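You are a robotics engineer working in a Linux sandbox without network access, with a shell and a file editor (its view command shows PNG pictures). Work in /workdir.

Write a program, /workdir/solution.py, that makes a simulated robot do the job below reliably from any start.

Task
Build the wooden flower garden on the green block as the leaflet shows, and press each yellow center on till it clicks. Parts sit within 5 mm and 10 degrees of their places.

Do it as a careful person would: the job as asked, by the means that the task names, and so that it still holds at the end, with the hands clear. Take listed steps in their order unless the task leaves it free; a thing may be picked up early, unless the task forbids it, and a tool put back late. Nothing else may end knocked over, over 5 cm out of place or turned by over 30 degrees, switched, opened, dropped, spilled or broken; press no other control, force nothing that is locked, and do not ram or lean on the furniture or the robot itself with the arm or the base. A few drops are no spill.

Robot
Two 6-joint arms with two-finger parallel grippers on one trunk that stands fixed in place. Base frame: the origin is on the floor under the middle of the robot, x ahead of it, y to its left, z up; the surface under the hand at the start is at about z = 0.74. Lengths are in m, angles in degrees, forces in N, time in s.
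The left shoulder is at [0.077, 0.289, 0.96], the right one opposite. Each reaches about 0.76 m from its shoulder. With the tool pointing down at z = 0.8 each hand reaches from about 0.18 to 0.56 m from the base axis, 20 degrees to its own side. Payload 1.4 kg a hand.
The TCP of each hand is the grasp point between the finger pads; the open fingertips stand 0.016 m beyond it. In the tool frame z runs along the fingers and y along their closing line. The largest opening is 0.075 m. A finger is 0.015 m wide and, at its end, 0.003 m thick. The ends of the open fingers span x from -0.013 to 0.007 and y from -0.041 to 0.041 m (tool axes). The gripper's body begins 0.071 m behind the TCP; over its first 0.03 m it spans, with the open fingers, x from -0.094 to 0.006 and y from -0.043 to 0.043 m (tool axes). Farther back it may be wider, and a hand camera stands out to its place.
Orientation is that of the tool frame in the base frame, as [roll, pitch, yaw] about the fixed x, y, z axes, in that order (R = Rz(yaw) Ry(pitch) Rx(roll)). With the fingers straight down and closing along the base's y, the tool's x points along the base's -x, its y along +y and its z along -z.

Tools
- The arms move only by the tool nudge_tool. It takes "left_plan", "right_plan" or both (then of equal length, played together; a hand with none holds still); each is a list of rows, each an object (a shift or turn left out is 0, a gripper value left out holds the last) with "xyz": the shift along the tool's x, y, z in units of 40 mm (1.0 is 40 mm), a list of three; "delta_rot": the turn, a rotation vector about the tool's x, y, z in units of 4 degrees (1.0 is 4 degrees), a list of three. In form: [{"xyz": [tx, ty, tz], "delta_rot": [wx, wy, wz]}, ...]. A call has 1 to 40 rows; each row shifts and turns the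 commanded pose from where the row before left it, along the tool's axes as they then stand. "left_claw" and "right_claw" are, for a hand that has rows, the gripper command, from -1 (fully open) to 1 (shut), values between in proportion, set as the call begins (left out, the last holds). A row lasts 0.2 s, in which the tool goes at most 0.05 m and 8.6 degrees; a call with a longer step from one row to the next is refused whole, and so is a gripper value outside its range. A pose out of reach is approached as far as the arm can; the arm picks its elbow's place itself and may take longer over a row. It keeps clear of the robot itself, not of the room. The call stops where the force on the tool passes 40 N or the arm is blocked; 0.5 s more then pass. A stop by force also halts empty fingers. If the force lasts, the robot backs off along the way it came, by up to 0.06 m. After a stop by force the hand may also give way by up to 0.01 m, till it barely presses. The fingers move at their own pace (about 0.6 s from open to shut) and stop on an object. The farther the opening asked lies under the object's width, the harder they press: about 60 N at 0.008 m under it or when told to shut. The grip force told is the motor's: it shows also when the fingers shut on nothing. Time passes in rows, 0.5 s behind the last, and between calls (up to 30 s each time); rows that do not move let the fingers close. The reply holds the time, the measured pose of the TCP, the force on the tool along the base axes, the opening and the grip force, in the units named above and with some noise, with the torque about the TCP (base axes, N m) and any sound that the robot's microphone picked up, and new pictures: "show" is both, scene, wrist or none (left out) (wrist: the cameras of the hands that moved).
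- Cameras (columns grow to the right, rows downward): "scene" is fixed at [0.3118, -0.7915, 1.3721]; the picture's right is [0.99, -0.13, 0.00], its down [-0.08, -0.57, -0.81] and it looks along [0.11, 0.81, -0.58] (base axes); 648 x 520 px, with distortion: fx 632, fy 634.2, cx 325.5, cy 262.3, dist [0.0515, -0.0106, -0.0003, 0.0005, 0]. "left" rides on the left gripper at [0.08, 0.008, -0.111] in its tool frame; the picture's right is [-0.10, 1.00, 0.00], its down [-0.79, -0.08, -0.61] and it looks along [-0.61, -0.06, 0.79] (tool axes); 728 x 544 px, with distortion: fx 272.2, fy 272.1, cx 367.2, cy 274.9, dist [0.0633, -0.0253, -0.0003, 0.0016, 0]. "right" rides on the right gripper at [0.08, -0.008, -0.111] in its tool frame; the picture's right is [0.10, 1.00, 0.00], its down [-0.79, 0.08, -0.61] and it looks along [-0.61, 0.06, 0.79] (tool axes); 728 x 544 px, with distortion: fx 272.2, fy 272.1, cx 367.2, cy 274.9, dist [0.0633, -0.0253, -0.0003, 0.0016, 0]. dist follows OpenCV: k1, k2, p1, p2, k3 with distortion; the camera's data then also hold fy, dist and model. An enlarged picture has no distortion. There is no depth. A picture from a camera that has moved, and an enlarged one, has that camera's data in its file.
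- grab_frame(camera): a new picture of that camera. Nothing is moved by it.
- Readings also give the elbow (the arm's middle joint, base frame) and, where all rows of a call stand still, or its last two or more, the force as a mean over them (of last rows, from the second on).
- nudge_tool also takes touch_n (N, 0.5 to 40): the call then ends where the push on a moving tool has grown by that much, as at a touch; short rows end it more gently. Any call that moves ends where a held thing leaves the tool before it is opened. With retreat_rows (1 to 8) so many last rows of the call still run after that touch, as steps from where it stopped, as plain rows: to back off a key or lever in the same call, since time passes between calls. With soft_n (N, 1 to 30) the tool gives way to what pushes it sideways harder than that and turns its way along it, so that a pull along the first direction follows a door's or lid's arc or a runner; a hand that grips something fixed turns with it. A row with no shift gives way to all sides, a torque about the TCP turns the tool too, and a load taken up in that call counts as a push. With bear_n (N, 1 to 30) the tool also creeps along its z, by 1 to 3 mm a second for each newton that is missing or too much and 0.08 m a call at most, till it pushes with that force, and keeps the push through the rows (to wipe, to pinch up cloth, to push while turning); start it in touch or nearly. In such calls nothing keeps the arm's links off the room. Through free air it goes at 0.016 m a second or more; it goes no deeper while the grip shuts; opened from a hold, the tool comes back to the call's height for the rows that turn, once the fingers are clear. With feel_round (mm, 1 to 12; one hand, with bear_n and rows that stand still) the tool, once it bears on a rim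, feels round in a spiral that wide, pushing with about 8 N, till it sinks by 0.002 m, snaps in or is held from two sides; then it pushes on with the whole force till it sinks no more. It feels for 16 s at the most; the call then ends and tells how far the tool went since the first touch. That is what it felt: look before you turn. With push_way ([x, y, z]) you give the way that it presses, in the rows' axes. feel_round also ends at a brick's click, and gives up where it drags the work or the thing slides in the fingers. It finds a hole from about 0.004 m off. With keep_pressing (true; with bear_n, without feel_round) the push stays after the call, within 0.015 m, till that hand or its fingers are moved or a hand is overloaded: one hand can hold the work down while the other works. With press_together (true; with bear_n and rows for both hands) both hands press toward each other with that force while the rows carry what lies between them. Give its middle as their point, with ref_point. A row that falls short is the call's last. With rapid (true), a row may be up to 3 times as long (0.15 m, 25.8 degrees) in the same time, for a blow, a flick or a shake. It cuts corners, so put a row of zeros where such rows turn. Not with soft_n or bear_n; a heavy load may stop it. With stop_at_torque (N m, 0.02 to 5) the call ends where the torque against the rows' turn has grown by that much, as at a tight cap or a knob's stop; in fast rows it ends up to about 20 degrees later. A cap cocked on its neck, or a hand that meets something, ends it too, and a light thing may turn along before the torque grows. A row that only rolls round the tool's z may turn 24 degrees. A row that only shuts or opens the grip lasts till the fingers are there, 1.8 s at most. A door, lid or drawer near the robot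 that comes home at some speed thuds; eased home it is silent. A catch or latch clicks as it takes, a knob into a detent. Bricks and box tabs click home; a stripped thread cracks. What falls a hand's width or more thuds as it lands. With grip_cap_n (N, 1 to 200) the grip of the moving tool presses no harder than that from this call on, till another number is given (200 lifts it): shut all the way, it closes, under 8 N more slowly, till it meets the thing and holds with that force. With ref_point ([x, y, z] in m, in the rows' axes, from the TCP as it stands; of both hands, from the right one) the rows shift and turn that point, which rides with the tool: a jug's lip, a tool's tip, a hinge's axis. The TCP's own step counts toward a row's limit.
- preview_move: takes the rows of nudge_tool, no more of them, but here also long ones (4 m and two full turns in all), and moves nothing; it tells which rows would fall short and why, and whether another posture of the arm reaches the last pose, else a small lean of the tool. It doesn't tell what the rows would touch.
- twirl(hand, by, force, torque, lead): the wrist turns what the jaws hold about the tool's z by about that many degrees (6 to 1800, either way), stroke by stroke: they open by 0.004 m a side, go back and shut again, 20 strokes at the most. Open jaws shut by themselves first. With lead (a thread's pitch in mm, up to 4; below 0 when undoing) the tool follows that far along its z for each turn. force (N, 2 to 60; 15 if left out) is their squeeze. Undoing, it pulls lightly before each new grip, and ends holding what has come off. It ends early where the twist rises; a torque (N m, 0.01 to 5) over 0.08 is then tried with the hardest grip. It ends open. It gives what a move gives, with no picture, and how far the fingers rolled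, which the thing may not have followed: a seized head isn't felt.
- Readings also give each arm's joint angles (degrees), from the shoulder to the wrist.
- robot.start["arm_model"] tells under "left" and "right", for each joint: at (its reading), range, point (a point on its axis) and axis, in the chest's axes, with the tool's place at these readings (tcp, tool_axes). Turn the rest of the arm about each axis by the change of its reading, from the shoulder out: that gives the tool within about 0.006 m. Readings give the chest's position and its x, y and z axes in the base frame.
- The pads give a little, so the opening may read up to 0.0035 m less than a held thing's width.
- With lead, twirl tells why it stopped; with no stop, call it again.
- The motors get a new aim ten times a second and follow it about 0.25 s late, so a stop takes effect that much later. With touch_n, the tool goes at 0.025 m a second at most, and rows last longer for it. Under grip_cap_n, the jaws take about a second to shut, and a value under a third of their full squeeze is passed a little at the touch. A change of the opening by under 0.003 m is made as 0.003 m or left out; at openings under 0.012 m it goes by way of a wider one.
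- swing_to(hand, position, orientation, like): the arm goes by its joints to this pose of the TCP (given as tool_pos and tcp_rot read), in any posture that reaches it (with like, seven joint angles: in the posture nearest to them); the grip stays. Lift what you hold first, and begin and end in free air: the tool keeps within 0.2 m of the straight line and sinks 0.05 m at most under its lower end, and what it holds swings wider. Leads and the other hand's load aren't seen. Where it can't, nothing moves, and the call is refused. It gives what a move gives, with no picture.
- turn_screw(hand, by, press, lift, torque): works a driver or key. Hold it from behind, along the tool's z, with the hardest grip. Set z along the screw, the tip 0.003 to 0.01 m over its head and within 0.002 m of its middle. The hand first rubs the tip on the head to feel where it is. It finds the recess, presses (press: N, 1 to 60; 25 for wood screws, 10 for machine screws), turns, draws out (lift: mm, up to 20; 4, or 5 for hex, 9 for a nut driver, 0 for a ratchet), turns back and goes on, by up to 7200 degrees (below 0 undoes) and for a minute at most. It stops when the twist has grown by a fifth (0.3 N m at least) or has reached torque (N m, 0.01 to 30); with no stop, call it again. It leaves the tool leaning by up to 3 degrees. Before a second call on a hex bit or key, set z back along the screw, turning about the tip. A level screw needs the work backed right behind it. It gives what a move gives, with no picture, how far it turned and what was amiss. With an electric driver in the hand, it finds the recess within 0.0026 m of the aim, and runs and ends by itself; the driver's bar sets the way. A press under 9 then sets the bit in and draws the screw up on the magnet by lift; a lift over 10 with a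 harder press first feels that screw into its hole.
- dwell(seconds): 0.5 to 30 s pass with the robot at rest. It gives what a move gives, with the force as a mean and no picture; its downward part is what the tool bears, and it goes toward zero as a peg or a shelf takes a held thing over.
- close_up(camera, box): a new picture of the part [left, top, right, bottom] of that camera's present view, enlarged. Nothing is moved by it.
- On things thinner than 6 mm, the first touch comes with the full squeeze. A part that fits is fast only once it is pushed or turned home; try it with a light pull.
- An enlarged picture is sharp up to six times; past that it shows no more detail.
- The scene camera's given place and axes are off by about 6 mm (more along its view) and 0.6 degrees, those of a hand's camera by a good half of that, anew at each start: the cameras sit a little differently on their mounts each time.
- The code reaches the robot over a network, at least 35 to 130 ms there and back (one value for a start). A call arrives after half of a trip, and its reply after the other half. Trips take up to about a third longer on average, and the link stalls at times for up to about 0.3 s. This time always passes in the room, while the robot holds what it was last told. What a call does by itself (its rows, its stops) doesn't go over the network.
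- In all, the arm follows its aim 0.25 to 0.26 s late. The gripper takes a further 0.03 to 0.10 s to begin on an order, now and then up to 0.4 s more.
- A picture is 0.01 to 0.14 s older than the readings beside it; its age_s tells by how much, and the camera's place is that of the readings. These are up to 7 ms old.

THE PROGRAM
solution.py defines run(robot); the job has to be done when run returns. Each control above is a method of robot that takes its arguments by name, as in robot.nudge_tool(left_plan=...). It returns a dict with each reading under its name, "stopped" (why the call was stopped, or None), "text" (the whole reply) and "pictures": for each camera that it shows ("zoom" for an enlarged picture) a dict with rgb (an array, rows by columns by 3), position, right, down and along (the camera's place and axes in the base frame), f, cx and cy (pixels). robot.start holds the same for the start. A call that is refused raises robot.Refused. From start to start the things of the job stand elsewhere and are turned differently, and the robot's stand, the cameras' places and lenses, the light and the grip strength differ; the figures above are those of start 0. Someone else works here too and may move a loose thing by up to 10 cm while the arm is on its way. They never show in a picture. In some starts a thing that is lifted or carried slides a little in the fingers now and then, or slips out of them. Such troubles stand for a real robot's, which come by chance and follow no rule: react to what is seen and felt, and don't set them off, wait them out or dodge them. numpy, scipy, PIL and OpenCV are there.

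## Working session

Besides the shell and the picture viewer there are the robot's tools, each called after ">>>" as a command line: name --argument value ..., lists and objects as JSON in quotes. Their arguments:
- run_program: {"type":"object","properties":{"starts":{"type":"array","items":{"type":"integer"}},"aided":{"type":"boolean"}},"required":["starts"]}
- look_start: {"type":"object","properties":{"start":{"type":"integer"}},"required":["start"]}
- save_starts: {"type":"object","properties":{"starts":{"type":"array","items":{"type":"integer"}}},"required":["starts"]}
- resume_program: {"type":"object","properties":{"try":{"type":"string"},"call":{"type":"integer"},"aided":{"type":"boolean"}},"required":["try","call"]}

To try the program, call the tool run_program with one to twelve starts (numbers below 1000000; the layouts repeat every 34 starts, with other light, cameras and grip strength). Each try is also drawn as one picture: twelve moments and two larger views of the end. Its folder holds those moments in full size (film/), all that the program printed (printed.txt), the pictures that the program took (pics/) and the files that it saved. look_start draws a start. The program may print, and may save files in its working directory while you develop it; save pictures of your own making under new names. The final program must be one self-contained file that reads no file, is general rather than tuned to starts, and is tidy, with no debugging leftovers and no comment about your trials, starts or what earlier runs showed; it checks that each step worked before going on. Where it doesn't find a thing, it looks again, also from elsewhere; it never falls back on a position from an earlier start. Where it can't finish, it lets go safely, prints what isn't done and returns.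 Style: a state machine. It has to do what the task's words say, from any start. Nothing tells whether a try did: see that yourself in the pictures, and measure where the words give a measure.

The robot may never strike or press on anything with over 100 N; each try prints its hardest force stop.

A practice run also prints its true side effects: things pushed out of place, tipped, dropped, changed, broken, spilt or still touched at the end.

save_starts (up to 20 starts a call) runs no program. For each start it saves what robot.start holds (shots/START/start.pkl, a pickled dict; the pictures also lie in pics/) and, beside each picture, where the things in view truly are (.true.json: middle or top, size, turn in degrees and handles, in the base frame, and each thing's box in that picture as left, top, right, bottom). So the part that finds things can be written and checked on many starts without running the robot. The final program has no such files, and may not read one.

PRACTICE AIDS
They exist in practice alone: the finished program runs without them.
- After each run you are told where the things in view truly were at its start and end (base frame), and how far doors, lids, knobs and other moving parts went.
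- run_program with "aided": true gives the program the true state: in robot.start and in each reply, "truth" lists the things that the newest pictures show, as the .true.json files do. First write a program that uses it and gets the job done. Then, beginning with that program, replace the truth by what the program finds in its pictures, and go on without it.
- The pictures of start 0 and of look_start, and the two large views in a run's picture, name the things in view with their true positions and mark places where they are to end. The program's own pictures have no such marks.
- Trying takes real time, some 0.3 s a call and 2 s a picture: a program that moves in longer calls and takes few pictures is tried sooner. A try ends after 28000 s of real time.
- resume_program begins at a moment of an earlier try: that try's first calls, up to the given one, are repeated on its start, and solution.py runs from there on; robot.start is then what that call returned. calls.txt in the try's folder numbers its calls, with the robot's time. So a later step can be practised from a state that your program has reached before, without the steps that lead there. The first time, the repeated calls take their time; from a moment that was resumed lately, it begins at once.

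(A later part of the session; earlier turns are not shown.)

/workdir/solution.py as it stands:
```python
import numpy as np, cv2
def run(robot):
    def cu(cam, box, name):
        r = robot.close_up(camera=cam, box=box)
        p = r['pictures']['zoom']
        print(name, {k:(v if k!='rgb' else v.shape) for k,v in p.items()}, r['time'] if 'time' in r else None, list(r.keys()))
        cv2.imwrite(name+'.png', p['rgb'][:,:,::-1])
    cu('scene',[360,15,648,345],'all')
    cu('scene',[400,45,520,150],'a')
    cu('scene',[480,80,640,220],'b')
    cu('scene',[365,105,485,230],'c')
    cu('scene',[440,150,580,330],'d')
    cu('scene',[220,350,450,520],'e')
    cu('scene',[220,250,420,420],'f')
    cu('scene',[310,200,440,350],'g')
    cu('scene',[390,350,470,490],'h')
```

View /workdir/dev/t1.png

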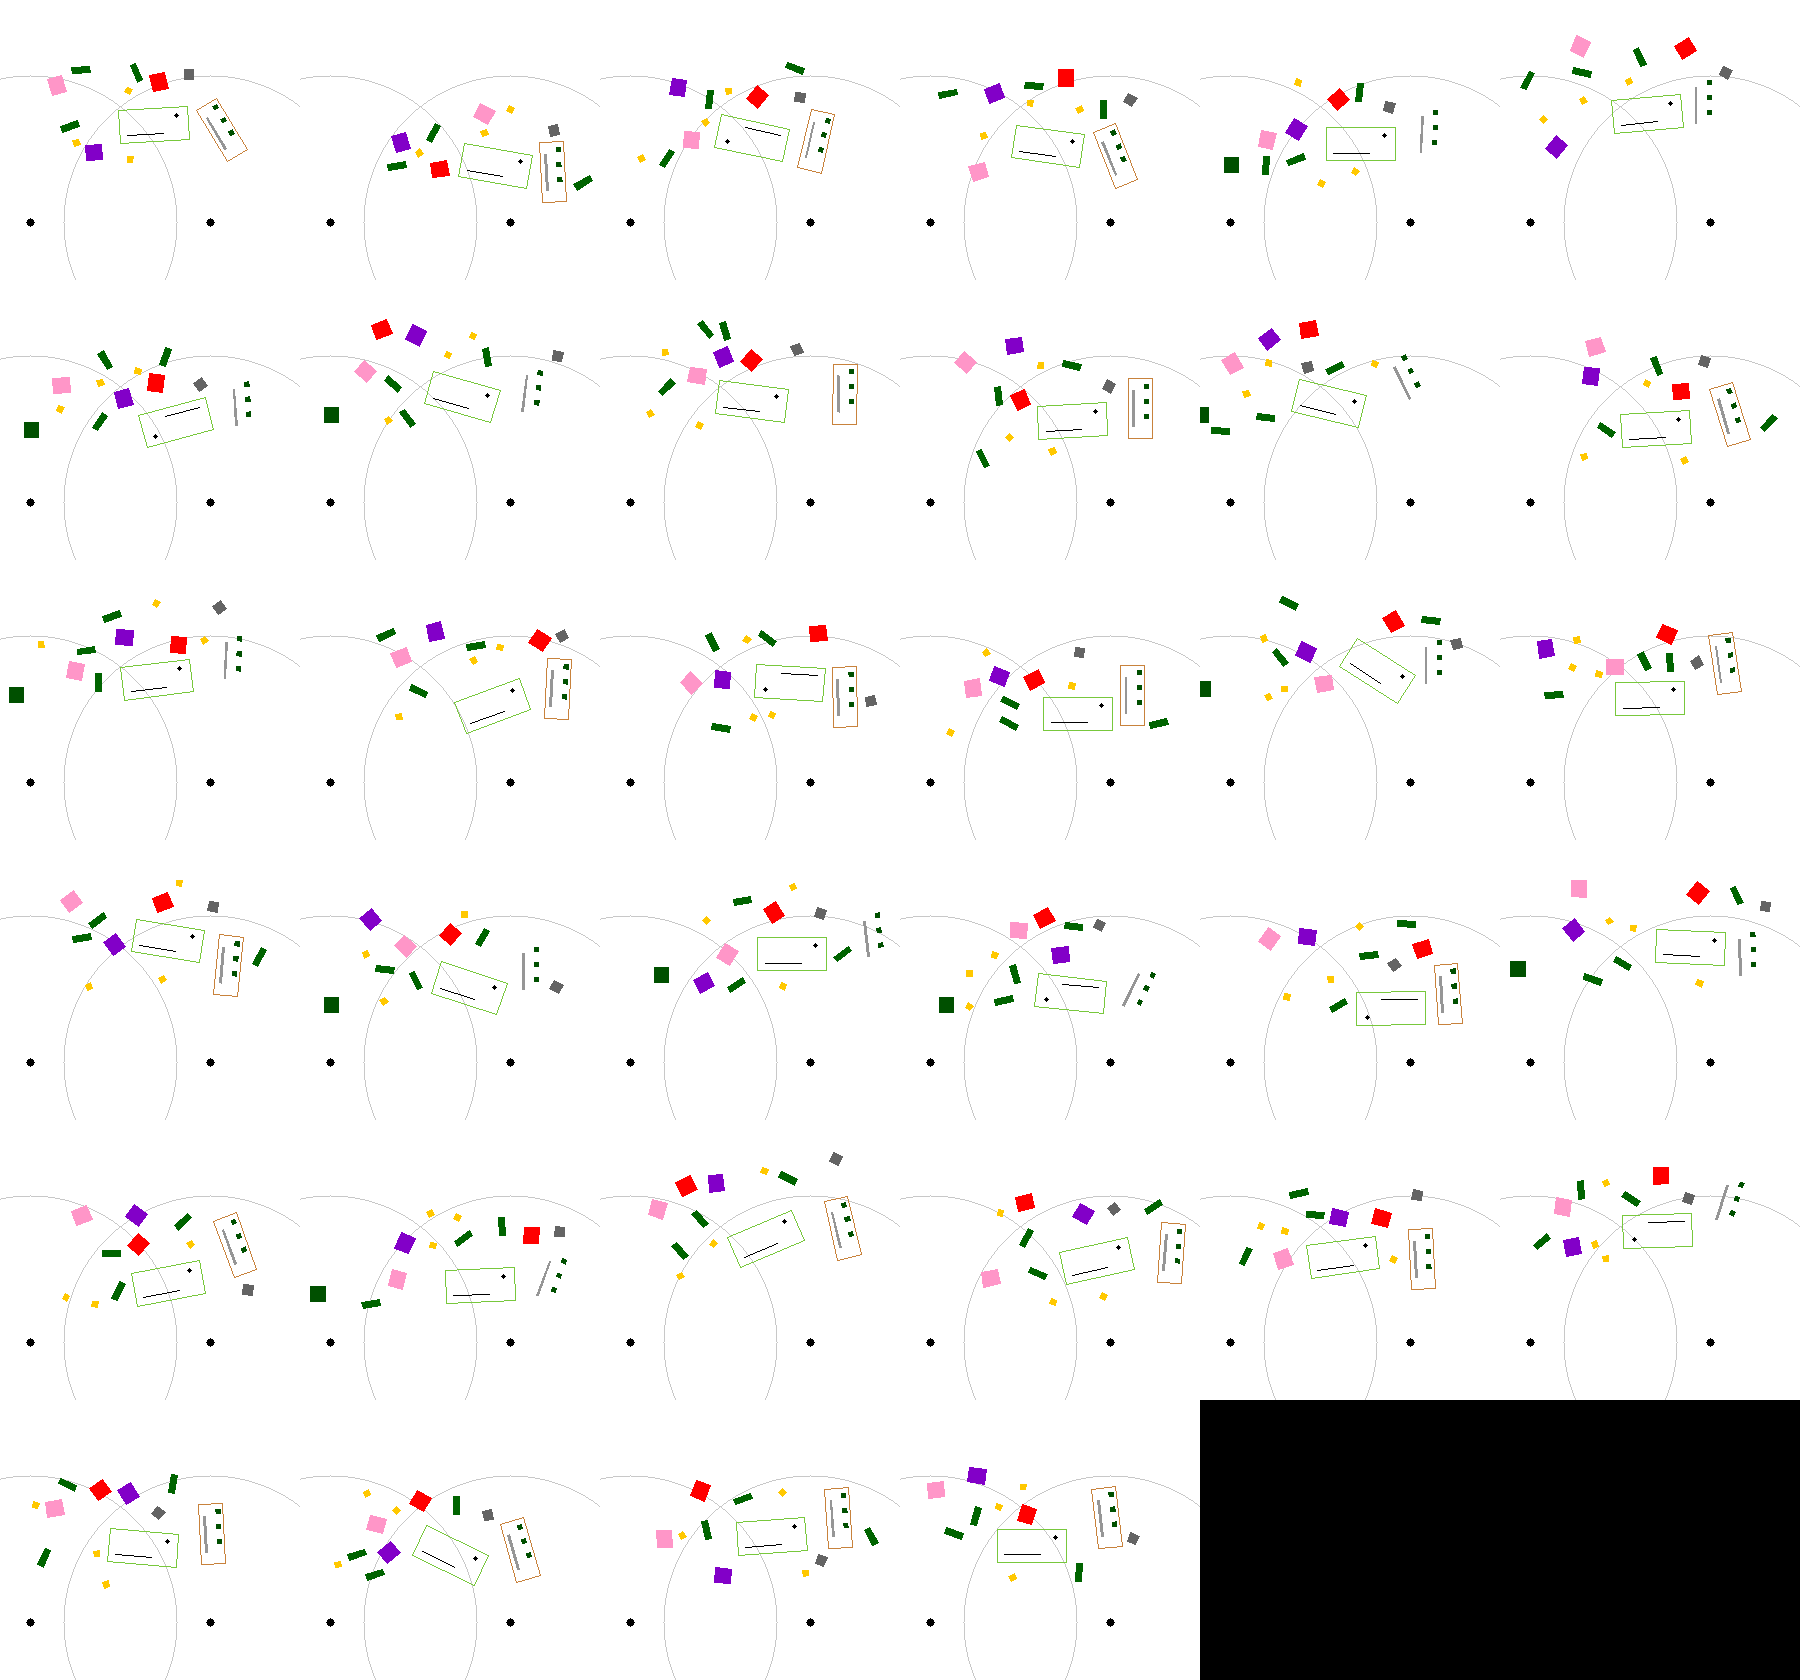

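```bash
cd /workdir
cat > dev/kin.py <<'E'
import numpy as np
from scipy.spatial.transform import Rotation as Rot
def rx(a): c,s=np.cos(a),np.sin(a); return np.array([[1,0,0],[0,c,-s],[0,s,c]])
def ry(a): c,s=np.cos(a),np.sin(a); return np.array([[c,0,s],[0,1,0],[-s,0,c]])
def rz(a): c,s=np.cos(a),np.sin(a); return np.array([[c,-s,0],[s,c,0],[0,0,1]])
def pose(R,p):
    T=np.eye(4); T[:3,:3]=R; T[:3,3]=p; return T
UPPER,FORE,BEND,HEEL=0.264,0.25224,np.radians(13.76),0.02
WRIST,HAND,SIDE=0.0739,0.1663,0.0443
FLIP=np.diag([-1.,1,-1])
def fk(q,side):
    """q: 6 joints rad; side=+1 right, -1 left"""
    a=q[1]; b=q[1]+q[2]-BEND; c=q[1]+q[2]+q[3]
    r=HEEL+UPPER*np.sin(a)+FORE*np.sin(b)+WRIST*np.sin(c)
    z=UPPER*np.cos(a)+FORE*np.cos(b)+WRIST*np.cos(c)
    A=rz(side*q[0])
    R=A@ry(c)@rx(side*(q[4]-np.pi/2))@rz(side*q[5])
    return pose(R,np.array([0.06,-0.3*side,0.96])+A@[r,0,z]+R@[SIDE,0,HAND])
def ik(T,side):
    R=T[:3,:3]; P=T[:3,3]-R@[SIDE,0,HAND]-np.array([0.06,-0.3*side,0.96])
    az=np.arctan2(P[1],P[0]); M=rz(-az)@R
    c=np.arctan2(M[0,2],M[2,2])%(2*np.pi); e=-np.arcsin(M[1,2]); g=np.arctan2(M[1,0],M[1,1])
    r=np.hypot(P[0],P[1])-HEEL-WRIST*np.sin(c); z=P[2]-WRIST*np.cos(c)
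    k=(r*r+z*z-UPPER**2-FORE**2)/(2*UPPER*FORE)
    if abs(k)>1: return None
    d=np.arccos(k); a=np.arctan2(r,z)-np.arctan2(FORE*np.sin(d),UPPER+FORE*np.cos(d))
    return np.array([side*az,a,d+BEND,c-a-d-BEND,side*e+np.pi/2,side*g])
def read_pose(r,h):
    return pose(Rot.from_euler('xyz',r[h+'_tcp_rot'],degrees=True).as_matrix(),r[h+'_tool_pos'])
def read_q(r,h): return np.radians(np.delete(r[h+'_joint angles'],2))
def tool(p,yaw=0,lean=0):
    return pose(rz(np.radians(yaw))@ry(-np.radians(lean))@FLIP,p)
E
cat > dev/t.py <<'E'
import pickle,sys; sys.path.insert(0,'/workdir/dev')
from kin import *
np.set_printoptions(precision=2,suppress=True,linewidth=150)
for s in range(0,34,3):
    d=pickle.load(open(f'shots/{s}/start.pkl','rb'))
    for h,side in(('right',1),('left',-1)):
        m=d['arm_model'][h]; q=np.radians(np.delete(m['at'],2)); T=fk(q,side)
        Tm=pose(np.array(m['tool_axes']).T,np.array(m['tcp'])+[0,0,.96])
        Tr=read_pose(d,h)
        print(s,h,(T[:3,3]-Tm[:3,3])*1e3,np.degrees(Rot.from_matrix(T[:3,:3].T@Tm[:3,:3]).as_rotvec()),(Tr[:3,3]-Tm[:3,3])*1e3,np.degrees(ik(T,side)-q).max().round(3), m['point'][0], d['chest position'])
E
python3 dev/t.py
```

```text
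0 right [-0.3  -0.04  0.13] [-0.    0.01  0.01] [-0.2 -0.2  0.1] 0.0 [0.06, -0.3, -0.0409] [0.0001, -0.0001, 0.9602]
0 left [-0.28 -0.02  0.09] [-0.01  0.   -0.01] [ 0.1  0.1 -0.1] 0.0 [0.06, 0.3, -0.0409] [0.0001, -0.0001, 0.9602]
3 right [-0.35 -0.    0.03] [-0.01 -0.01 -0.  ] [ 0.  -0.1  0.2] 0.0 [0.06, -0.3, -0.0409] [-0.0001, 0.0, 0.9599]
3 left [-0.3   0.01  0.08] [ 0.   -0.01  0.  ] [0.  0.1 0.2] 0.0 [0.06, 0.3, -0.0409] [-0.0001, 0.0, 0.9599]
6 right [-0.34  0.01  0.12] [-0.   -0.01  0.  ] [-0.2 -0.4 -0.1] 0.0 [0.06, -0.3, -0.0409] [0.0001, 0.0001, 0.9602]
6 left [-0.29 -0.05  0.14] [-0.  0. -0.] [ 0.  -0.3  0.2] 0.0 [0.06, 0.3, -0.0409] [0.0001, 0.0001, 0.9602]
9 right [-0.31  0.03  0.07] [-0.  0. -0.] [0. 0. 0.] 0.0 [0.06, -0.3, -0.0409] [-0.0, -0.0001, 0.96]
9 left [-0.25  0.01  0.06] [ 0. -0.  0.] [ 0.2  0.  -0.1] 0.0 [0.06, 0.3, -0.0409] [-0.0, -0.0001, 0.96]
12 right [-0.26  0.04  0.14] [-0.  0.  0.] [-0.4 -0.1  0.1] 0.0 [0.06, -0.3, -0.0409] [0.0001, 0.0, 0.9601]
12 left [-0.32 -0.01  0.07] [0.   0.   0.01] [ 0.1 -0.2  0.1] 0.0 [0.06, 0.3, -0.0409] [0.0001, 0.0, 0.9601]
15 right [-0.27 -0.03  0.08] [-0.   -0.01  0.  ] [-0.2 -0.1 -0.1] 0.0 [0.06, -0.3, -0.0409] [0.0001, -0.0001, 0.96]
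15 left [-0.29 -0.02  0.06] [ 0.  0. -0.] [ 0.  -0.1 -0.1] 0.0 [0.06, 0.3, -0.0409] [0.0001, -0.0001, 0.96]
18 right [-0.33 -0.03  0.14] [-0.01 -0.01  0.  ] [ 0.  -0.3  0.2] 0.0 [0.06, -0.3, -0.0409] [-0.0001, 0.0002, 0.9599]
18 left [-0.32 -0.05  0.03] [0.01 0.   0.  ] [ 0.  -0.3  0. ] 0.0 [0.06, 0.3, -0.0409] [-0.0001, 0.0002, 0.9599]
21 right [-0.32 -0.    0.05] [0. 0. 0.] [-0.2 -0.4 -0.1] 0.0 [0.06, -0.3, -0.0409] [0.0, -0.0001, 0.9599]
21 left [-0.27  0.02  0.09] [ 0.  0. -0.] [0. 0. 0.] 0.0 [0.06, 0.3, -0.0409] [0.0, -0.0001, 0.9599]
24 right [-0.37 -0.03  0.1 ] [-0. -0. -0.] [-0.3 -0.4  0. ] 0.0 [0.06, -0.3, -0.0409] [-0.0001, 0.0001, 0.9601]
24 left [-0.32 -0.01  0.01] [ 0.01 -0.01 -0.01] [0.2 0.  0. ] 0.0 [0.06, 0.3, -0.0409] [-0.0001, 0.0001, 0.9601]
27 right [-0.37 -0.03  0.08] [ 0.   -0.01  0.  ] [-0.2 -0.2 -0.1] 0.0 [0.06, -0.3, -0.0409] [0.0002, -0.0001, 0.9601]
27 left [-0.36  0.02  0.15] [-0.  0. -0.] [-0.1 -0.1  0.1] 0.0 [0.06, 0.3, -0.0409] [0.0002, -0.0001, 0.9601]
30 right [-0.25  0.01  0.08] [ 0. -0.  0.] [0.  0.1 0.1] 0.0 [0.06, -0.3, -0.0409] [-0.0, 0.0001, 0.96]
30 left [-0.34 -0.01  0.1 ] [-0.   -0.   -0.01] [-0.1  0.1  0. ] 0.0 [0.06, 0.3, -0.0409] [-0.0, 0.0001, 0.96]
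33 right [-0.36 -0.01  0.08] [ 0.   -0.01 -0.  ] [-0.1 -0.2  0. ] 0.0 [0.06, -0.3, -0.0409] [-0.0002, 0.0002, 0.9599]
33 left [-0.26  0.03  0.16] [0. 0. 0.] [ 0.2 -0.1  0.1] 0.0 [0.06, 0.3, -0.0409] [-0.0002, 0.0002, 0.9599]
```

```bash
cd /workdir; sed -i 's/0.0739,0.1663,0.0443/0.0739,0.1664,0.044/' dev/kin.py; cat > dev/exp_base.py <<'E'
import pickle, time, os, cv2
SIDES={'right':1,'left':-1}
class Exp:
    def __init__(s,robot):
        s.robot=robot; s.log=[]; s.r=robot.start
        s.cmd={h:read_pose(robot.start,h) for h in SIDES}
    def rows(s,h,T,n=None,v=0.04,w=7.0):
        C=s.cmd[h]; d=T[:3,3]-C[:3,3]; rv=Rot.from_matrix(C[:3,:3].T@T[:3,:3]).as_rotvec()
        if n is None: n=max(1,int(np.ceil(max(np.linalg.norm(d)/v,np.degrees(np.linalg.norm(rv))/w))))
        out=[]; R=C[:3,:3]
        for i in range(n):
            out.append({'xyz':(R.T@d/n/0.04).tolist(),'delta_rot':(np.degrees(rv)/n/4).tolist()})
            R=R@Rot.from_rotvec(rv/n).as_matrix()
        return out
    def go(s,h,T,tag='',n=None,v=0.04,still=0,claw=None,**k):
        rows=s.rows(h,T,n,v)+[{}]*still
        if claw is not None: k[h+'_claw']=claw
        r=s.robot.nudge_tool(**{h+'_plan':rows},**k); s.cmd[h]=T.copy()
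        return s.rec(r,tag,h,k)
    def rec(s,r,tag,h,k=None):
        if 'time' in r: s.r=r
        e={a:b for a,b in r.items() if a!='pictures'}
        e['pics']={c:dict(p) for c,p in r.get('pictures',{}).items()}
        for c,p in e['pics'].items():
            p['file']=f'i{len(s.log):03d}_{c}.png'; cv2.imwrite(p['file'],p.pop('rgb')[:,:,::-1])
        e.update(tag=tag,hand=h,cmd=s.cmd[h].copy(),kw=k,wall=time.time()); s.log.append(e)
        pickle.dump(s.log,open('log.pkl','wb'))
        return r
    def zoom(s,h,box,tag='',cam=None):
        return s.rec(s.robot.close_up(camera=cam or h,box=[int(b) for b in box]),tag,h)
    def frame(s,h,tag='',cam=None):
        return s.rec(s.robot.grab_frame(camera=cam or h),tag,h)
E
cat > dev/e1.py <<'E'
def run(robot):
    print(os.getcwd(), os.path.exists('/workdir/dev'), os.cpu_count())
    t=time.process_time(); a=np.random.rand(600,600); np.linalg.inv(a); print('cpu',time.process_time()-t)
    E=Exp(robot); h='right'
    E.go('left',tool([0.28,0.40,1.0],20),'park')
    print(E.r['text'])
    E.go(h,E.cmd[h],'zero',n=2)
    p=np.array([0.36,-0.12,0.86])
    E.go(h,tool(p),'first',show='wrist')
    E.go(h,tool(p),'zero',n=2)
    E.go(h,tool(p),'zero',n=5)
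    for ax in range(3):
        for sg in (1,-1,-1,1):
            for i in range(6):
                p=p+np.eye(3)[ax]*sg*0.0015
                E.go(h,tool(p),f'step{ax}',n=1)
    E.frame(h,'after')
    for p,yaw,lean in [([.36,-.12,.95],0,0),([.40,-.12,.95],0,15),([.36,-.12,.9],40,0),([.36,-.12,.9],90,0),([.36,-.10,.9],-50,0),([.40,-.12,.82],0,25),([.36,-.12,.82],0,0),([.30,-.12,.88],0,-15),([.44,-.10,.92],10,0),([.36,-.02,.92],30,0),([.36,-.2,.97],30,0),([.36,-.12,.86],0,0)]:
        E.go(h,tool(p,yaw,lean),'pose',show='wrist')
    E.zoom(h,[200,150,520,390],'z')
    E.go(h,E.cmd[h],'shut',n=3,claw=1,show='both')
    E.zoom(h,[300,180,440,285],'z')
    print(E.r['text'])
E
cat dev/kin.py dev/exp_base.py dev/e1.py > solution.py
```

```text
(no output)
```

>>> run_program --starts '[2]'

```text
start 2: the program ran to its end; ended at 86 s after 93 calls; force stops 0; side effects: none; picture: runs/005_start2/film.png
truly, at the start (base frame, m): lawn block middle [0.339, -0.107, 0.753], turned 78.0 degrees; short stem middle [0.349, -0.348, 0.797], turned 167.0 degrees; leaf pair middle [0.272, 0.177, 0.744], turned -33.0 degrees; pink blossom middle [0.333, 0.095, 0.744], turned 175.0 degrees; long stem middle [0.398, -0.359, 0.83], turned 167.0 degrees; leaf pair middle [0.469, 0.035, 0.744], turned -5.0 degrees; purple blossom middle [0.508, 0.139, 0.744], turned -9.0 degrees; middling stem middle [0.3, -0.337, 0.812], turned 167.0 degrees; leaf pair middle [0.572, -0.25, 0.744], turned -111.0 degrees; red blossom middle [0.477, -0.125, 0.744], turned 140.0 degrees; picket fence middle [0.334, -0.3, 0.776], turned 167.0 degrees; wooden toadstool middle [0.475, -0.267, 0.766], turned -6.0 degrees; flower center middle [0.393, 0.047, 0.748], turned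 43.0 degrees; flower center middle [0.272, 0.261, 0.748], turned -152.0 degrees; flower center middle [0.496, -0.029, 0.748], turned 4.0 degrees; stem block middle [0.329, -0.321, 0.752], turned 167.0 degrees
truly, at the end (base frame, m): lawn block middle [0.339, -0.107, 0.753], turned 78.0 degrees; short stem middle [0.349, -0.348, 0.797], turned 167.0 degrees; leaf pair middle [0.272, 0.177, 0.744], turned -33.0 degrees; pink blossom middle [0.333, 0.095, 0.744], turned 175.0 degrees; long stem middle [0.398, -0.359, 0.83], turned 167.0 degrees; leaf pair middle [0.469, 0.035, 0.744], turned -5.0 degrees; purple blossom middle [0.508, 0.139, 0.744], turned -9.0 degrees; middling stem middle [0.3, -0.337, 0.812], turned 167.0 degrees; leaf pair middle [0.572, -0.25, 0.744], turned -111.0 degrees; red blossom middle [0.477, -0.125, 0.744], turned 140.0 degrees; picket fence middle [0.334, -0.3, 0.776], turned 167.0 degrees; wooden toadstool middle [0.475, -0.267, 0.766], turned -6.0 degrees; flower center middle [0.393, 0.047, 0.748], turned 43.0 degrees; flower center middle [0.272, 0.261, 0.748], turned -152.0 degrees; flower center middle [0.496, -0.029, 0.748], turned 4.0 degrees; stem block middle [0.329, -0.321, 0.752], turned 167.0 degrees
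/workdir/runs/005_start2 True 2
cpu 0.031325534000000044
time: 2.0
left_tool_pos: [0.2762, 0.3994, 0.9988]
left_tcp_rot: [179.6, -0.5, -159.8]
left_ft_force: [-0.9, -1.3, -1.5]
left_moment: [-0.01, 0.01, 0.04]
left_opening: 0.075
left_finger_force: 0.0
left_joint angles: [-23.8, 2.7, 0.0, 97.7, 80.2, 90.4, -3.6]
left_elbow: [0.0899, 0.3131, 1.2238]
right_tool_pos: [0.2902, -0.165, 0.9904]
right_tcp_rot: [179.5, 0.0, -179.9]
right_ft_force: [-0.6, 0.3, -0.3]
right_moment: [0.01, -0.02, 0.0]
right_opening: 0.075
right_finger_force: 0.1
right_joint angles: [26.0, 7.1, 0.0, 94.7, 78.0, 89.5, 26.0]
right_elbow: [0.1071, -0.2768, 1.222]
left joints allow a turn about the tool's z of: [120.0, -130.0]
chest position: [-0.0, -0.0, 0.96]
chest axes: [[1.0, 0.0, 0.0], [0.0, 1.0, 0.0], [0.0, 0.0, 1.0]]
time: 85.4
left_tool_pos: [0.2786, 0.401, 0.9998]
left_tcp_rot: [179.7, -0.1, -159.8]
left_ft_force: [0.1, -0.4, 0.0]
left_mean force: [-0.26, -0.44, 0.06]
left_moment: [0.05, 0.03, 0.04]
left_opening: 0.075
left_finger_force: 0.1
left_joint angles: [-23.9, 2.9, 0.0, 97.2, 80.1, 90.3, -3.7]
left_elbow: [0.0899, 0.3131, 1.2238]
right_tool_pos: [0.3611, -0.1203, 0.8617]
right_tcp_rot: [179.7, 0.3, -179.8]
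right_ft_force: [-1.4, -0.3, -0.1]
right_mean force: [-0.94, -0.59, 0.02]
right_moment: [0.03, 0.0, 0.03]
right_opening: 0.0
right_finger_force: 44.0
right_joint angles: [27.5, 29.7, 0.0, 94.2, 55.7, 89.9, 27.3]
right_elbow: [0.1938, -0.23, 1.189]
right joints allow a turn about the tool's z of: [90.0, -150.0]
chest position: [-0.0, -0.0, 0.96]
chest axes: [[1.0, 0.0, 0.0], [0.0, 1.0, 0.0], [0.0, 0.0, 1.0]]
```

```bash
cd /workdir; cat > dev/t.py <<'E'
import pickle,sys; sys.path.insert(0,'/workdir/dev')
from kin import *
np.set_printoptions(precision=2,suppress=True,linewidth=170,sign=' ',floatmode='fixed')
L=pickle.load(open('runs/005_start2/log.pkl','rb'))
w0=L[0]['wall']
for e in L:
    if 'time' not in e: print(e['tag'],e['wall']-w0); continue
    h=e['hand']; T=read_pose(e,h); C=e['cmd']
    print(f"{e['tag']:6s}{e['time']:5.1f} {e['wall']-w0:5.0f}",C[:3,3]*1e3,(T[:3,3]-C[:3,3])*1e3,np.degrees(ik(T,1 if h=='right' else -1)-ik(C,1 if h=='right' else -1)),e[h+'_ft_force'])
E
python3 dev/t.py
```

```text
park    2.0     0 [  280.00   400.00  1000.00] [-3.80 -0.60 -1.20] [ 0.02 -0.40  0.78  0.09  0.43  0.22] [-0.9, -1.3, -1.5]
zero    3.0     1 [ 290.10 -165.10  990.40] [ 0.10  0.00  0.00] [-0.01  0.02 -0.02  0.00 -0.00 -0.01] [1.1, -0.6, 0.5]
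first   4.3     4 [ 360.00 -120.00  860.00] [-3.50 -2.50  2.80] [-0.22 -0.73  0.55  0.54 -0.41 -0.62] [-1.7, -1.8, -0.3]
zero    5.3     5 [ 360.00 -120.00  860.00] [-3.50 -2.50  2.90] [-0.22 -0.74  0.53  0.56 -0.41 -0.62] [-1.1, -0.8, -0.3]
zero    6.9     7 [ 360.00 -120.00  860.00] [-3.40 -2.40  2.90] [-0.22 -0.71  0.49  0.57 -0.41 -0.62] [-1.3, 0.0, 0.9]
step0   7.6     8 [ 361.50 -120.00  860.00] [-4.00 -1.70  1.70] [-0.06 -0.54  0.54  0.49 -0.36 -0.47] [-1.1, -0.3, -0.4]
step0   8.4     9 [ 363.00 -120.00  860.00] [-3.20 -0.90  2.70] [-0.03 -0.72  0.52  0.33 -0.40 -0.43] [-1.2, -1.3, 0.7]
step0   9.2    10 [ 364.50 -120.00  860.00] [-2.80  0.00  2.20] [ 0.08 -0.60  0.45  0.19 -0.36 -0.32] [-0.9, -0.3, -0.1]
step0   9.9    11 [ 366.00 -120.00  860.00] [-3.30  0.10  2.10] [ 0.09 -0.81  0.78 -0.07 -0.40 -0.21] [-2.4, -0.8, -0.6]
step0  10.7    12 [ 367.50 -120.00  860.00] [-1.80  0.80  1.80] [ 0.07 -0.66  0.59 -0.24 -0.40 -0.13] [-2.1, -0.7, -0.5]
step0  11.4    13 [ 369.00 -120.00  860.00] [-1.50  1.50  2.30] [ 0.16 -0.66  0.45 -0.20 -0.35 -0.04] [-3.0, 0.1, -0.2]
step0  12.2    14 [ 367.50 -120.00  860.00] [ 0.30  1.70  2.30] [ 0.07 -0.30 -0.11  0.01 -0.35 -0.13] [0.2, -0.4, 0.3]
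step0  12.9    15 [ 366.00 -120.00  860.00] [ 1.40  2.20  2.50] [ 0.05 -0.18 -0.37  0.01 -0.40 -0.25] [0.7, -0.8, 0.6]
step0  13.7    16 [ 364.50 -120.00  860.00] [ 1.20  1.60  0.90] [ 0.01  0.17 -0.48  0.13 -0.36 -0.29] [0.9, 0.7, 1.3]
step0  14.5    17 [ 363.00 -120.00  860.00] [ 1.50  1.40  0.50] [-0.02  0.36 -0.66  0.26 -0.31 -0.32] [1.0, 0.9, 0.4]
step0  15.2    18 [ 361.50 -120.00  860.00] [ 0.40  0.30 -1.20] [-0.10  0.68 -0.67  0.47 -0.36 -0.50] [1.3, 0.2, -0.7]
step0  16.0    19 [ 360.00 -120.00  860.00] [ 0.70  0.10 -1.90] [-0.13  0.89 -0.81  0.53 -0.32 -0.53] [2.0, 0.4, -0.7]
step0  16.7    20 [ 358.50 -120.00  860.00] [ 0.10 -0.40 -2.80] [-0.16  1.01 -0.73  0.56 -0.32 -0.56] [1.9, 1.4, 0.4]
step0  17.5    21 [ 357.00 -120.00  860.00] [ 0.40 -0.20 -2.30] [-0.19  1.01 -0.84  0.63 -0.41 -0.59] [1.5, 0.7, 1.4]
step0  18.3    22 [ 355.50 -120.00  860.00] [-0.60 -0.50 -2.20] [-0.12  0.83 -0.58  0.59 -0.33 -0.53] [2.0, -0.4, -0.2]
step0  19.0    22 [ 354.00 -120.00  860.00] [-0.40 -0.50 -2.50] [-0.16  0.97 -0.70  0.66 -0.37 -0.56] [2.9, 0.2, 0.2]
step0  19.8    23 [ 352.50 -120.00  860.00] [-0.40 -0.40 -2.90] [-0.15  1.01 -0.66  0.58 -0.37 -0.55] [1.8, 0.9, -0.3]
step0  20.5    24 [ 351.00 -120.00  860.00] [-0.40 -0.50 -3.00] [-0.16  1.01 -0.63  0.55 -0.38 -0.57] [1.7, 1.2, -0.1]
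step0  21.3    25 [ 352.50 -120.00  860.00] [-1.90 -0.70 -3.00] [-0.08  0.72 -0.19  0.40 -0.38 -0.49] [1.4, 1.6, -0.5]
step0  22.1    26 [ 354.00 -120.00  860.00] [-3.20 -1.20 -3.20] [-0.05  0.57  0.12  0.38 -0.33 -0.35] [-1.8, -1.0, 0.0]
step0  22.8    27 [ 355.50 -120.00  860.00] [-4.20 -1.00 -2.90] [ 0.03  0.26  0.50  0.17 -0.38 -0.27] [-0.9, 0.9, -0.8]
step0  23.6    28 [ 357.00 -120.00  860.00] [-4.20 -0.60 -2.20] [ 0.08  0.04  0.63  0.04 -0.37 -0.22] [-1.2, -0.2, -1.2]
step0  24.3    29 [ 358.50 -120.00  860.00] [-2.80  0.70 -0.20] [ 0.13 -0.28  0.55 -0.14 -0.40 -0.07] [-1.5, -0.6, -0.8]
step0  25.1    30 [ 360.00 -120.00  860.00] [-1.50  2.10  1.60] [ 0.23 -0.46  0.31 -0.17 -0.40  0.03] [-1.9, -0.7, -0.2]
step1  25.8    31 [ 360.00 -118.50  860.00] [-1.50  1.00  1.50] [ 0.11 -0.63  0.59 -0.36 -0.35 -0.19] [-1.0, -0.7, -0.4]
step1  26.6    32 [ 360.00 -117.00  860.00] [-1.70  0.50  1.70] [ 0.05 -0.64  0.58 -0.25 -0.40 -0.35] [-1.7, -1.3, -0.8]
step1  27.4    33 [ 360.00 -115.50  860.00] [-0.40 -0.60  1.10] [-0.16 -0.55  0.56 -0.42 -0.35 -0.56] [-0.8, -0.5, -0.3]
step1  28.1    34 [ 360.00 -114.00  860.00] [-0.70 -0.90  1.30] [-0.18 -0.65  0.67 -0.43 -0.35 -0.58] [-1.6, -1.0, -0.2]
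step1  28.9    35 [ 360.00 -112.50  860.00] [-0.80 -1.10  1.70] [-0.19 -0.72  0.68 -0.37 -0.35 -0.59] [-2.2, -2.0, -1.0]
step1  29.6    36 [ 360.00 -111.00  860.00] [-0.90 -1.20  1.50] [-0.20 -0.74  0.75 -0.43 -0.35 -0.60] [-0.5, -0.4, -0.4]
step1  30.4    36 [ 360.00 -112.50  860.00] [-0.90  0.30  1.50] [-0.01 -0.59  0.52 -0.35 -0.35 -0.41] [-1.4, -0.7, -0.1]
step1  31.2    37 [ 360.00 -114.00  860.00] [-0.50  0.80  1.40] [ 0.02 -0.46  0.35 -0.30 -0.35 -0.28] [-1.3, -0.8, -0.1]
step1  31.9    38 [ 360.00 -115.50  860.00] [-0.20  2.10  1.40] [ 0.14 -0.41  0.25 -0.39 -0.39 -0.06] [-2.2, 0.0, 0.9]
step1  32.7    40 [ 360.00 -117.00  860.00] [ 0.00  3.00  1.40] [ 0.25 -0.17 -0.10 -0.14 -0.35  0.15] [-0.8, -0.4, -0.6]
step1  33.5    40 [ 360.00 -118.50  860.00] [ 0.50  4.10  1.10] [ 0.38 -0.04 -0.26 -0.20 -0.30  0.28] [-0.8, 0.0, 0.1]
step1  34.2    41 [ 360.00 -120.00  860.00] [ 0.90  4.00  1.70] [ 0.31  0.05 -0.53  0.07 -0.35  0.31] [0.2, 0.5, 0.2]
step1  35.0    42 [ 360.00 -121.50  860.00] [ 1.50  4.10  1.50] [ 0.30  0.10 -0.58 -0.02 -0.30  0.30] [1.3, 0.6, -0.4]
step1  35.7    43 [ 360.00 -123.00  860.00] [ 0.80  4.30  0.70] [ 0.36  0.34 -0.70  0.17 -0.35  0.36] [1.8, 1.5, 0.6]
step1  36.5    44 [ 360.00 -124.50  860.00] [ 0.40  3.80 -0.20] [ 0.32  0.49 -0.68  0.23 -0.36  0.32] [-0.7, -0.5, -0.5]
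step1  37.2    45 [ 360.00 -126.00  860.00] [ 0.20  3.30 -0.90] [ 0.29  0.58 -0.63  0.22 -0.31  0.29] [0.2, 0.8, 0.2]
step1  38.0    46 [ 360.00 -127.50  860.00] [ 0.50  3.20 -0.90] [ 0.24  0.71 -0.81  0.37 -0.36  0.24] [1.1, 1.0, 0.0]
step1  38.8    47 [ 360.00 -129.00  860.00] [-0.50  3.30 -1.90] [ 0.32  0.82 -0.70  0.37 -0.36  0.32] [2.5, 1.0, -0.5]
step1  39.5    48 [ 360.00 -127.50  860.00] [-0.60  1.90 -2.00] [ 0.14  0.68 -0.46  0.27 -0.36  0.14] [0.9, 1.0, -0.8]
step1  40.3    49 [ 360.00 -126.00  860.00] [-0.90  0.80 -1.80] [ 0.01  0.51 -0.24  0.22 -0.36  0.01] [1.0, 0.8, -0.7]
step1  41.1    50 [ 360.00 -124.50  860.00] [-1.00 -0.10 -1.90] [-0.09  0.42 -0.08  0.15 -0.36 -0.19] [0.7, 0.5, -0.5]
step1  41.8    51 [ 360.00 -123.00  860.00] [-1.30 -1.10 -1.90] [-0.19  0.28  0.14  0.07 -0.36 -0.39] [0.1, 0.5, -0.4]
step1  42.6    52 [ 360.00 -121.50  860.00] [-1.90 -2.10 -2.00] [-0.27  0.09  0.46 -0.06 -0.36 -0.57] [-0.2, -0.9, -1.0]
step1  43.4    53 [ 360.00 -120.00  860.00] [-2.60 -1.80 -1.80] [-0.17 -0.02  0.58 -0.07 -0.36 -0.57] [-0.9, 0.5, -0.7]
step2  44.1    54 [ 360.00 -120.00  861.50] [-2.20 -1.60 -2.90] [-0.17  0.16  0.57 -0.24 -0.36 -0.58] [-1.5, 0.4, -0.3]
step2  44.9    55 [ 360.00 -120.00  863.00] [-2.00 -1.80 -3.90] [-0.21  0.25  0.67 -0.43 -0.36 -0.62] [-1.4, -0.4, -0.2]
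step2  45.6    56 [ 360.00 -120.00  864.50] [-1.50 -1.10 -3.50] [-0.14  0.29  0.49 -0.38 -0.32 -0.54] [-0.8, -1.3, -0.8]
step2  46.4    57 [ 360.00 -120.00  866.00] [-1.80 -1.30 -4.80] [-0.16  0.39  0.66 -0.57 -0.36 -0.56] [0.3, -0.2, 0.0]
step2  47.2    58 [ 360.00 -120.00  867.50] [-2.40 -1.70 -5.90] [-0.17  0.53  0.76 -0.57 -0.36 -0.58] [-0.6, -0.7, -0.9]
step2  47.9    59 [ 360.00 -120.00  869.00] [-1.70 -1.20 -5.70] [-0.14  0.60  0.58 -0.55 -0.32 -0.54] [2.7, 1.2, -0.8]
step2  48.7    60 [ 360.00 -120.00  867.50] [-1.40 -1.00 -4.40] [-0.13  0.58  0.29 -0.25 -0.32 -0.53] [-0.1, -1.0, -0.3]
step2  49.5    61 [ 360.00 -120.00  866.00] [-1.20 -0.90 -3.00] [-0.15  0.40  0.21 -0.13 -0.36 -0.55] [-0.2, 0.3, -1.1]
step2  50.2    62 [ 360.00 -120.00  864.50] [-1.20 -0.90 -1.50] [-0.15  0.29  0.02  0.17 -0.36 -0.55] [0.9, -0.3, 0.4]
step2  51.0    63 [ 360.00 -120.00  863.00] [-1.30 -0.90  0.10] [-0.14  0.16 -0.15  0.49 -0.36 -0.55] [-0.3, -0.3, 0.8]
step2  51.7    64 [ 360.00 -120.00  861.50] [ 0.10 -0.20  1.20] [-0.13  0.11 -0.40  0.47 -0.31 -0.53] [1.2, 0.2, 0.0]
step2  52.5    65 [ 360.00 -120.00  860.00] [ 0.40 -0.10  2.20] [-0.15 -0.03 -0.45  0.52 -0.36 -0.55] [0.9, 1.2, 0.0]
step2  53.2    66 [ 360.00 -120.00  858.50] [ 1.00  0.40  3.40] [-0.13 -0.17 -0.56  0.55 -0.36 -0.53] [-0.1, -0.1, 0.2]
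step2  54.0    68 [ 360.00 -120.00  857.00] [ 0.30 -0.20  3.40] [-0.14 -0.24 -0.44  0.63 -0.31 -0.54] [-0.4, -0.3, 0.7]
step2  54.8    69 [ 360.00 -120.00  855.50] [ 1.10  0.90  3.80] [-0.07 -0.35 -0.42  0.36 -0.35 -0.47] [0.5, 0.8, 0.2]
step2  55.5    70 [ 360.00 -120.00  854.00] [ 1.50  0.90  4.70] [-0.08 -0.43 -0.53  0.46 -0.31 -0.48] [1.6, -0.1, 0.8]
step2  56.3    70 [ 360.00 -120.00  852.50] [ 1.50  0.90  4.80] [-0.09 -0.56 -0.36  0.29 -0.35 -0.50] [0.8, 0.1, 0.0]
step2  57.1    72 [ 360.00 -120.00  851.00] [ 1.80  0.90  5.90] [-0.12 -0.60 -0.57  0.54 -0.35 -0.52] [0.4, 0.0, 1.8]
step2  57.8    73 [ 360.00 -120.00  852.50] [ 1.60  1.00  4.40] [-0.09 -0.51 -0.35  0.23 -0.35 -0.49] [0.5, 0.0, 0.9]
step2  58.6    74 [ 360.00 -120.00  854.00] [ 1.30  0.90  2.90] [-0.06 -0.33 -0.25  0.08 -0.31 -0.46] [0.3, -1.2, 0.6]
step2  59.4    75 [ 360.00 -120.00  855.50] [ 1.10  0.80  1.60] [-0.06 -0.27 -0.03 -0.20 -0.31 -0.46] [0.9, 0.1, -0.4]
step2  60.1    76 [ 360.00 -120.00  857.00] [ 0.70  0.80  0.40] [-0.05 -0.16  0.12 -0.36 -0.35 -0.45] [0.3, -0.8, -0.6]
step2  60.9    77 [ 360.00 -120.00  858.50] [ 0.20  0.30 -1.00] [-0.07 -0.07  0.33 -0.53 -0.31 -0.47] [-1.9, -0.5, -0.5]
step2  61.6    78 [ 360.00 -120.00  860.00] [-1.10 -0.90 -2.10] [-0.14  0.08  0.45 -0.35 -0.31 -0.54] [-0.5, -0.6, 0.0]
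after 78.3116102218628
pose   62.9    80 [ 360.00 -120.00  950.00] [-2.40 -1.20 -7.30] [-0.09  0.54  1.07 -0.54 -0.32 -0.50] [-1.4, -1.0, -1.3]
pose   64.1    82 [ 400.00 -120.00  950.00] [ 0.40  0.10 -3.00] [-0.11  0.91 -0.64  0.57 -0.12  0.38] [0.9, -0.1, -0.5]
pose   66.1    86 [ 360.00 -120.00  900.00] [ 5.40  1.10  4.90] [-0.13 -0.58 -0.51 -0.49  0.49  0.38] [-0.2, -1.0, 0.3]
pose   68.2    90 [ 360.00 -120.00  900.00] [ 0.30 -0.70 -3.20] [-0.02  0.91 -0.44  0.28  0.31  0.59] [2.1, 1.4, -0.7]
pose   73.0    96 [ 360.00 -100.00  900.00] [-1.00  2.00 -3.50] [ 0.34  1.25 -0.91  0.70 -0.06 -0.36] [0.6, 0.2, -0.4]
pose   75.2   100 [ 400.00 -120.00  820.00] [-0.20  1.10 -3.20] [-0.01  0.79 -0.46  0.26 -0.20  0.75] [1.5, 0.7, 0.5]
pose   76.7   103 [ 360.00 -120.00  820.00] [-0.60  0.20  2.10] [ 0.22 -0.63  0.41 -0.12  0.41  0.42] [-3.2, -2.1, 0.4]
pose   77.9   105 [ 300.00 -120.00  880.00] [-0.80 -3.10 -6.30] [-0.08  0.76  0.55 -0.52  0.63 -0.18] [0.7, 0.3, -1.4]
pose   79.3   108 [ 440.00 -100.00  920.00] [-2.00  2.20  4.00] [ 0.24 -1.09  0.95 -0.46 -0.24  0.44] [-4.6, -2.0, -1.7]
pose   80.5   110 [360.00 -20.00 920.00] [ 0.30  0.90 -6.00] [-0.05  0.92 -0.12 -0.21 -0.13  0.65] [3.0, 3.2, 0.9]
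pose   82.1   113 [ 360.00 -200.00  970.00] [ 4.80  3.10 -3.00] [ 0.15  1.10 -0.85 -0.45 -0.03  0.45] [0.3, -0.3, 0.1]
pose   83.7   116 [ 360.00 -120.00  860.00] [ 2.50 -0.40  4.90] [-0.29 -0.85 -0.01 -0.13 -0.17 -0.30] [0.2, 1.3, 1.2]
z 116.58640718460083
shut   85.4   120 [ 360.00 -120.00  860.00] [ 1.10 -0.30  1.70] [-0.15 -0.31  0.02 -0.11 -0.13 -0.35] [-1.4, -0.3, -0.1]
z 120.5973572731018
```

```bash
cd /workdir; cat > dev/t.py <<'E'
import pickle,sys,cv2; sys.path.insert(0,'/workdir/dev')
from kin import *
L=pickle.load(open('runs/005_start2/log.pkl','rb'))
last=None
for i,e in enumerate(L):
    if 'time' in e and (i%10==0 or i>76): print(i,e['tag'],e['left_tool_pos'],e['left_joint angles'])
F=[p['file'] for e in L for c,p in e['pics'].items() if c!='scene']
print(F)
I=[cv2.imread('runs/005_start2/'+f) for f in F]
print([i.shape for i in I])
cv2.imwrite('dev/t1.png',np.vstack([np.hstack([I[0],I[3]]),np.hstack([I[5],I[7]]),np.hstack([I[-2],I[-1]])]))
E
python3 dev/t.py
```

```text
0 park [0.2762, 0.3994, 0.9988] [-23.8, 2.7, 0.0, 97.7, 80.2, 90.4, -3.6]
10 step0 [0.2767, 0.3999, 0.9991] [-23.8, 2.7, 0.0, 97.6, 80.1, 90.4, -3.6]
20 step0 [0.277, 0.4001, 0.9993] [-23.8, 2.7, 0.0, 97.5, 80.1, 90.4, -3.6]
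30 step1 [0.2772, 0.4003, 0.9993] [-23.9, 2.7, 0.0, 97.4, 80.1, 90.4, -3.6]
40 step1 [0.2774, 0.4004, 0.9994] [-23.9, 2.8, 0.0, 97.4, 80.1, 90.4, -3.6]
50 step1 [0.2776, 0.4005, 0.9995] [-23.9, 2.8, 0.0, 97.3, 80.1, 90.4, -3.6]
60 step2 [0.2782, 0.4005, 0.9999] [-23.9, 2.8, 0.0, 97.3, 80.1, 90.3, -3.6]
70 step2 [0.2783, 0.4006, 0.9999] [-23.9, 2.8, 0.0, 97.2, 80.1, 90.3, -3.6]
78 pose [0.2785, 0.4006, 1.0] [-23.9, 2.8, 0.0, 97.2, 80.1, 90.3, -3.6]
79 pose [0.2785, 0.4006, 1.0] [-23.9, 2.8, 0.0, 97.2, 80.1, 90.3, -3.6]
80 pose [0.2785, 0.4006, 1.0] [-23.9, 2.8, 0.0, 97.2, 80.1, 90.3, -3.6]
81 pose [0.2785, 0.4007, 1.0] [-23.9, 2.8, 0.0, 97.2, 80.1, 90.3, -3.6]
82 pose [0.2786, 0.4007, 1.0] [-23.9, 2.8, 0.0, 97.2, 80.1, 90.3, -3.6]
83 pose [0.2786, 0.4007, 1.0] [-23.9, 2.8, 0.0, 97.2, 80.1, 90.3, -3.6]
84 pose [0.2787, 0.4007, 1.0] [-23.9, 2.9, 0.0, 97.2, 80.1, 90.3, -3.6]
85 pose [0.2787, 0.4007, 1.0] [-23.9, 2.9, 0.0, 97.2, 80.1, 90.3, -3.6]
86 pose [0.2787, 0.4008, 1.0] [-23.9, 2.9, 0.0, 97.2, 80.1, 90.3, -3.7]
87 pose [0.2786, 0.4009, 1.0] [-23.9, 2.9, 0.0, 97.2, 80.1, 90.3, -3.7]
88 pose [0.2787, 0.4008, 0.9998] [-23.8, 2.9, 0.0, 97.2, 80.1, 90.3, -3.6]
89 pose [0.2786, 0.4009, 0.9998] [-23.9, 2.9, 0.0, 97.2, 80.1, 90.3, -3.7]
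91 shut [0.2786, 0.401, 0.9998] [-23.9, 2.9, 0.0, 97.2, 80.1, 90.3, -3.7]
['i002_right.png', 'i077_right.png', 'i078_right.png', 'i079_right.png', 'i080_right.png', 'i081_right.png', 'i082_right.png', 'i083_right.png', 'i084_right.png', 'i085_right.png', 'i086_right.png', 'i087_right.png', 'i088_right.png', 'i089_right.png', 'i090_zoom.png', 'i091_right.png', 'i092_zoom.png']
[(544, 728, 3), (544, 728, 3), (544, 728, 3), (544, 728, 3), (544, 728, 3), (544, 728, 3), (544, 728, 3), (544, 728, 3), (544, 728, 3), (544, 728, 3), (544, 728, 3), (544, 728, 3), (544, 728, 3), (544, 728, 3), (543, 728, 3), (544, 728, 3), (543, 728, 3)]Traceback (most recent call last):
  File "/workdir/dev/t.py", line 11, in <module>
    cv2.imwrite('dev/t1.png',np.vstack([np.hstack([I[0],I[3]]),np.hstack([I[5],I[7]]),np.hstack([I[-2],I[-1]])]))
                                                                                      ~~~~~~~~~^^^^^^^^^^^^^^^
    return _nx.concatenate(arrs, 1, dtype=dtype, casting=casting)
           ~~~~~~~~~~~~~~~^^^^^^^^^^^^^^^^^^^^^^^^^^^^^^^^^^^^^^^
ValueError: all the input array dimensions except for the concatenation axis must match exactly, but along dimension 0, the array at index 0 has size 544 and the array at index 1 has size 543
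```

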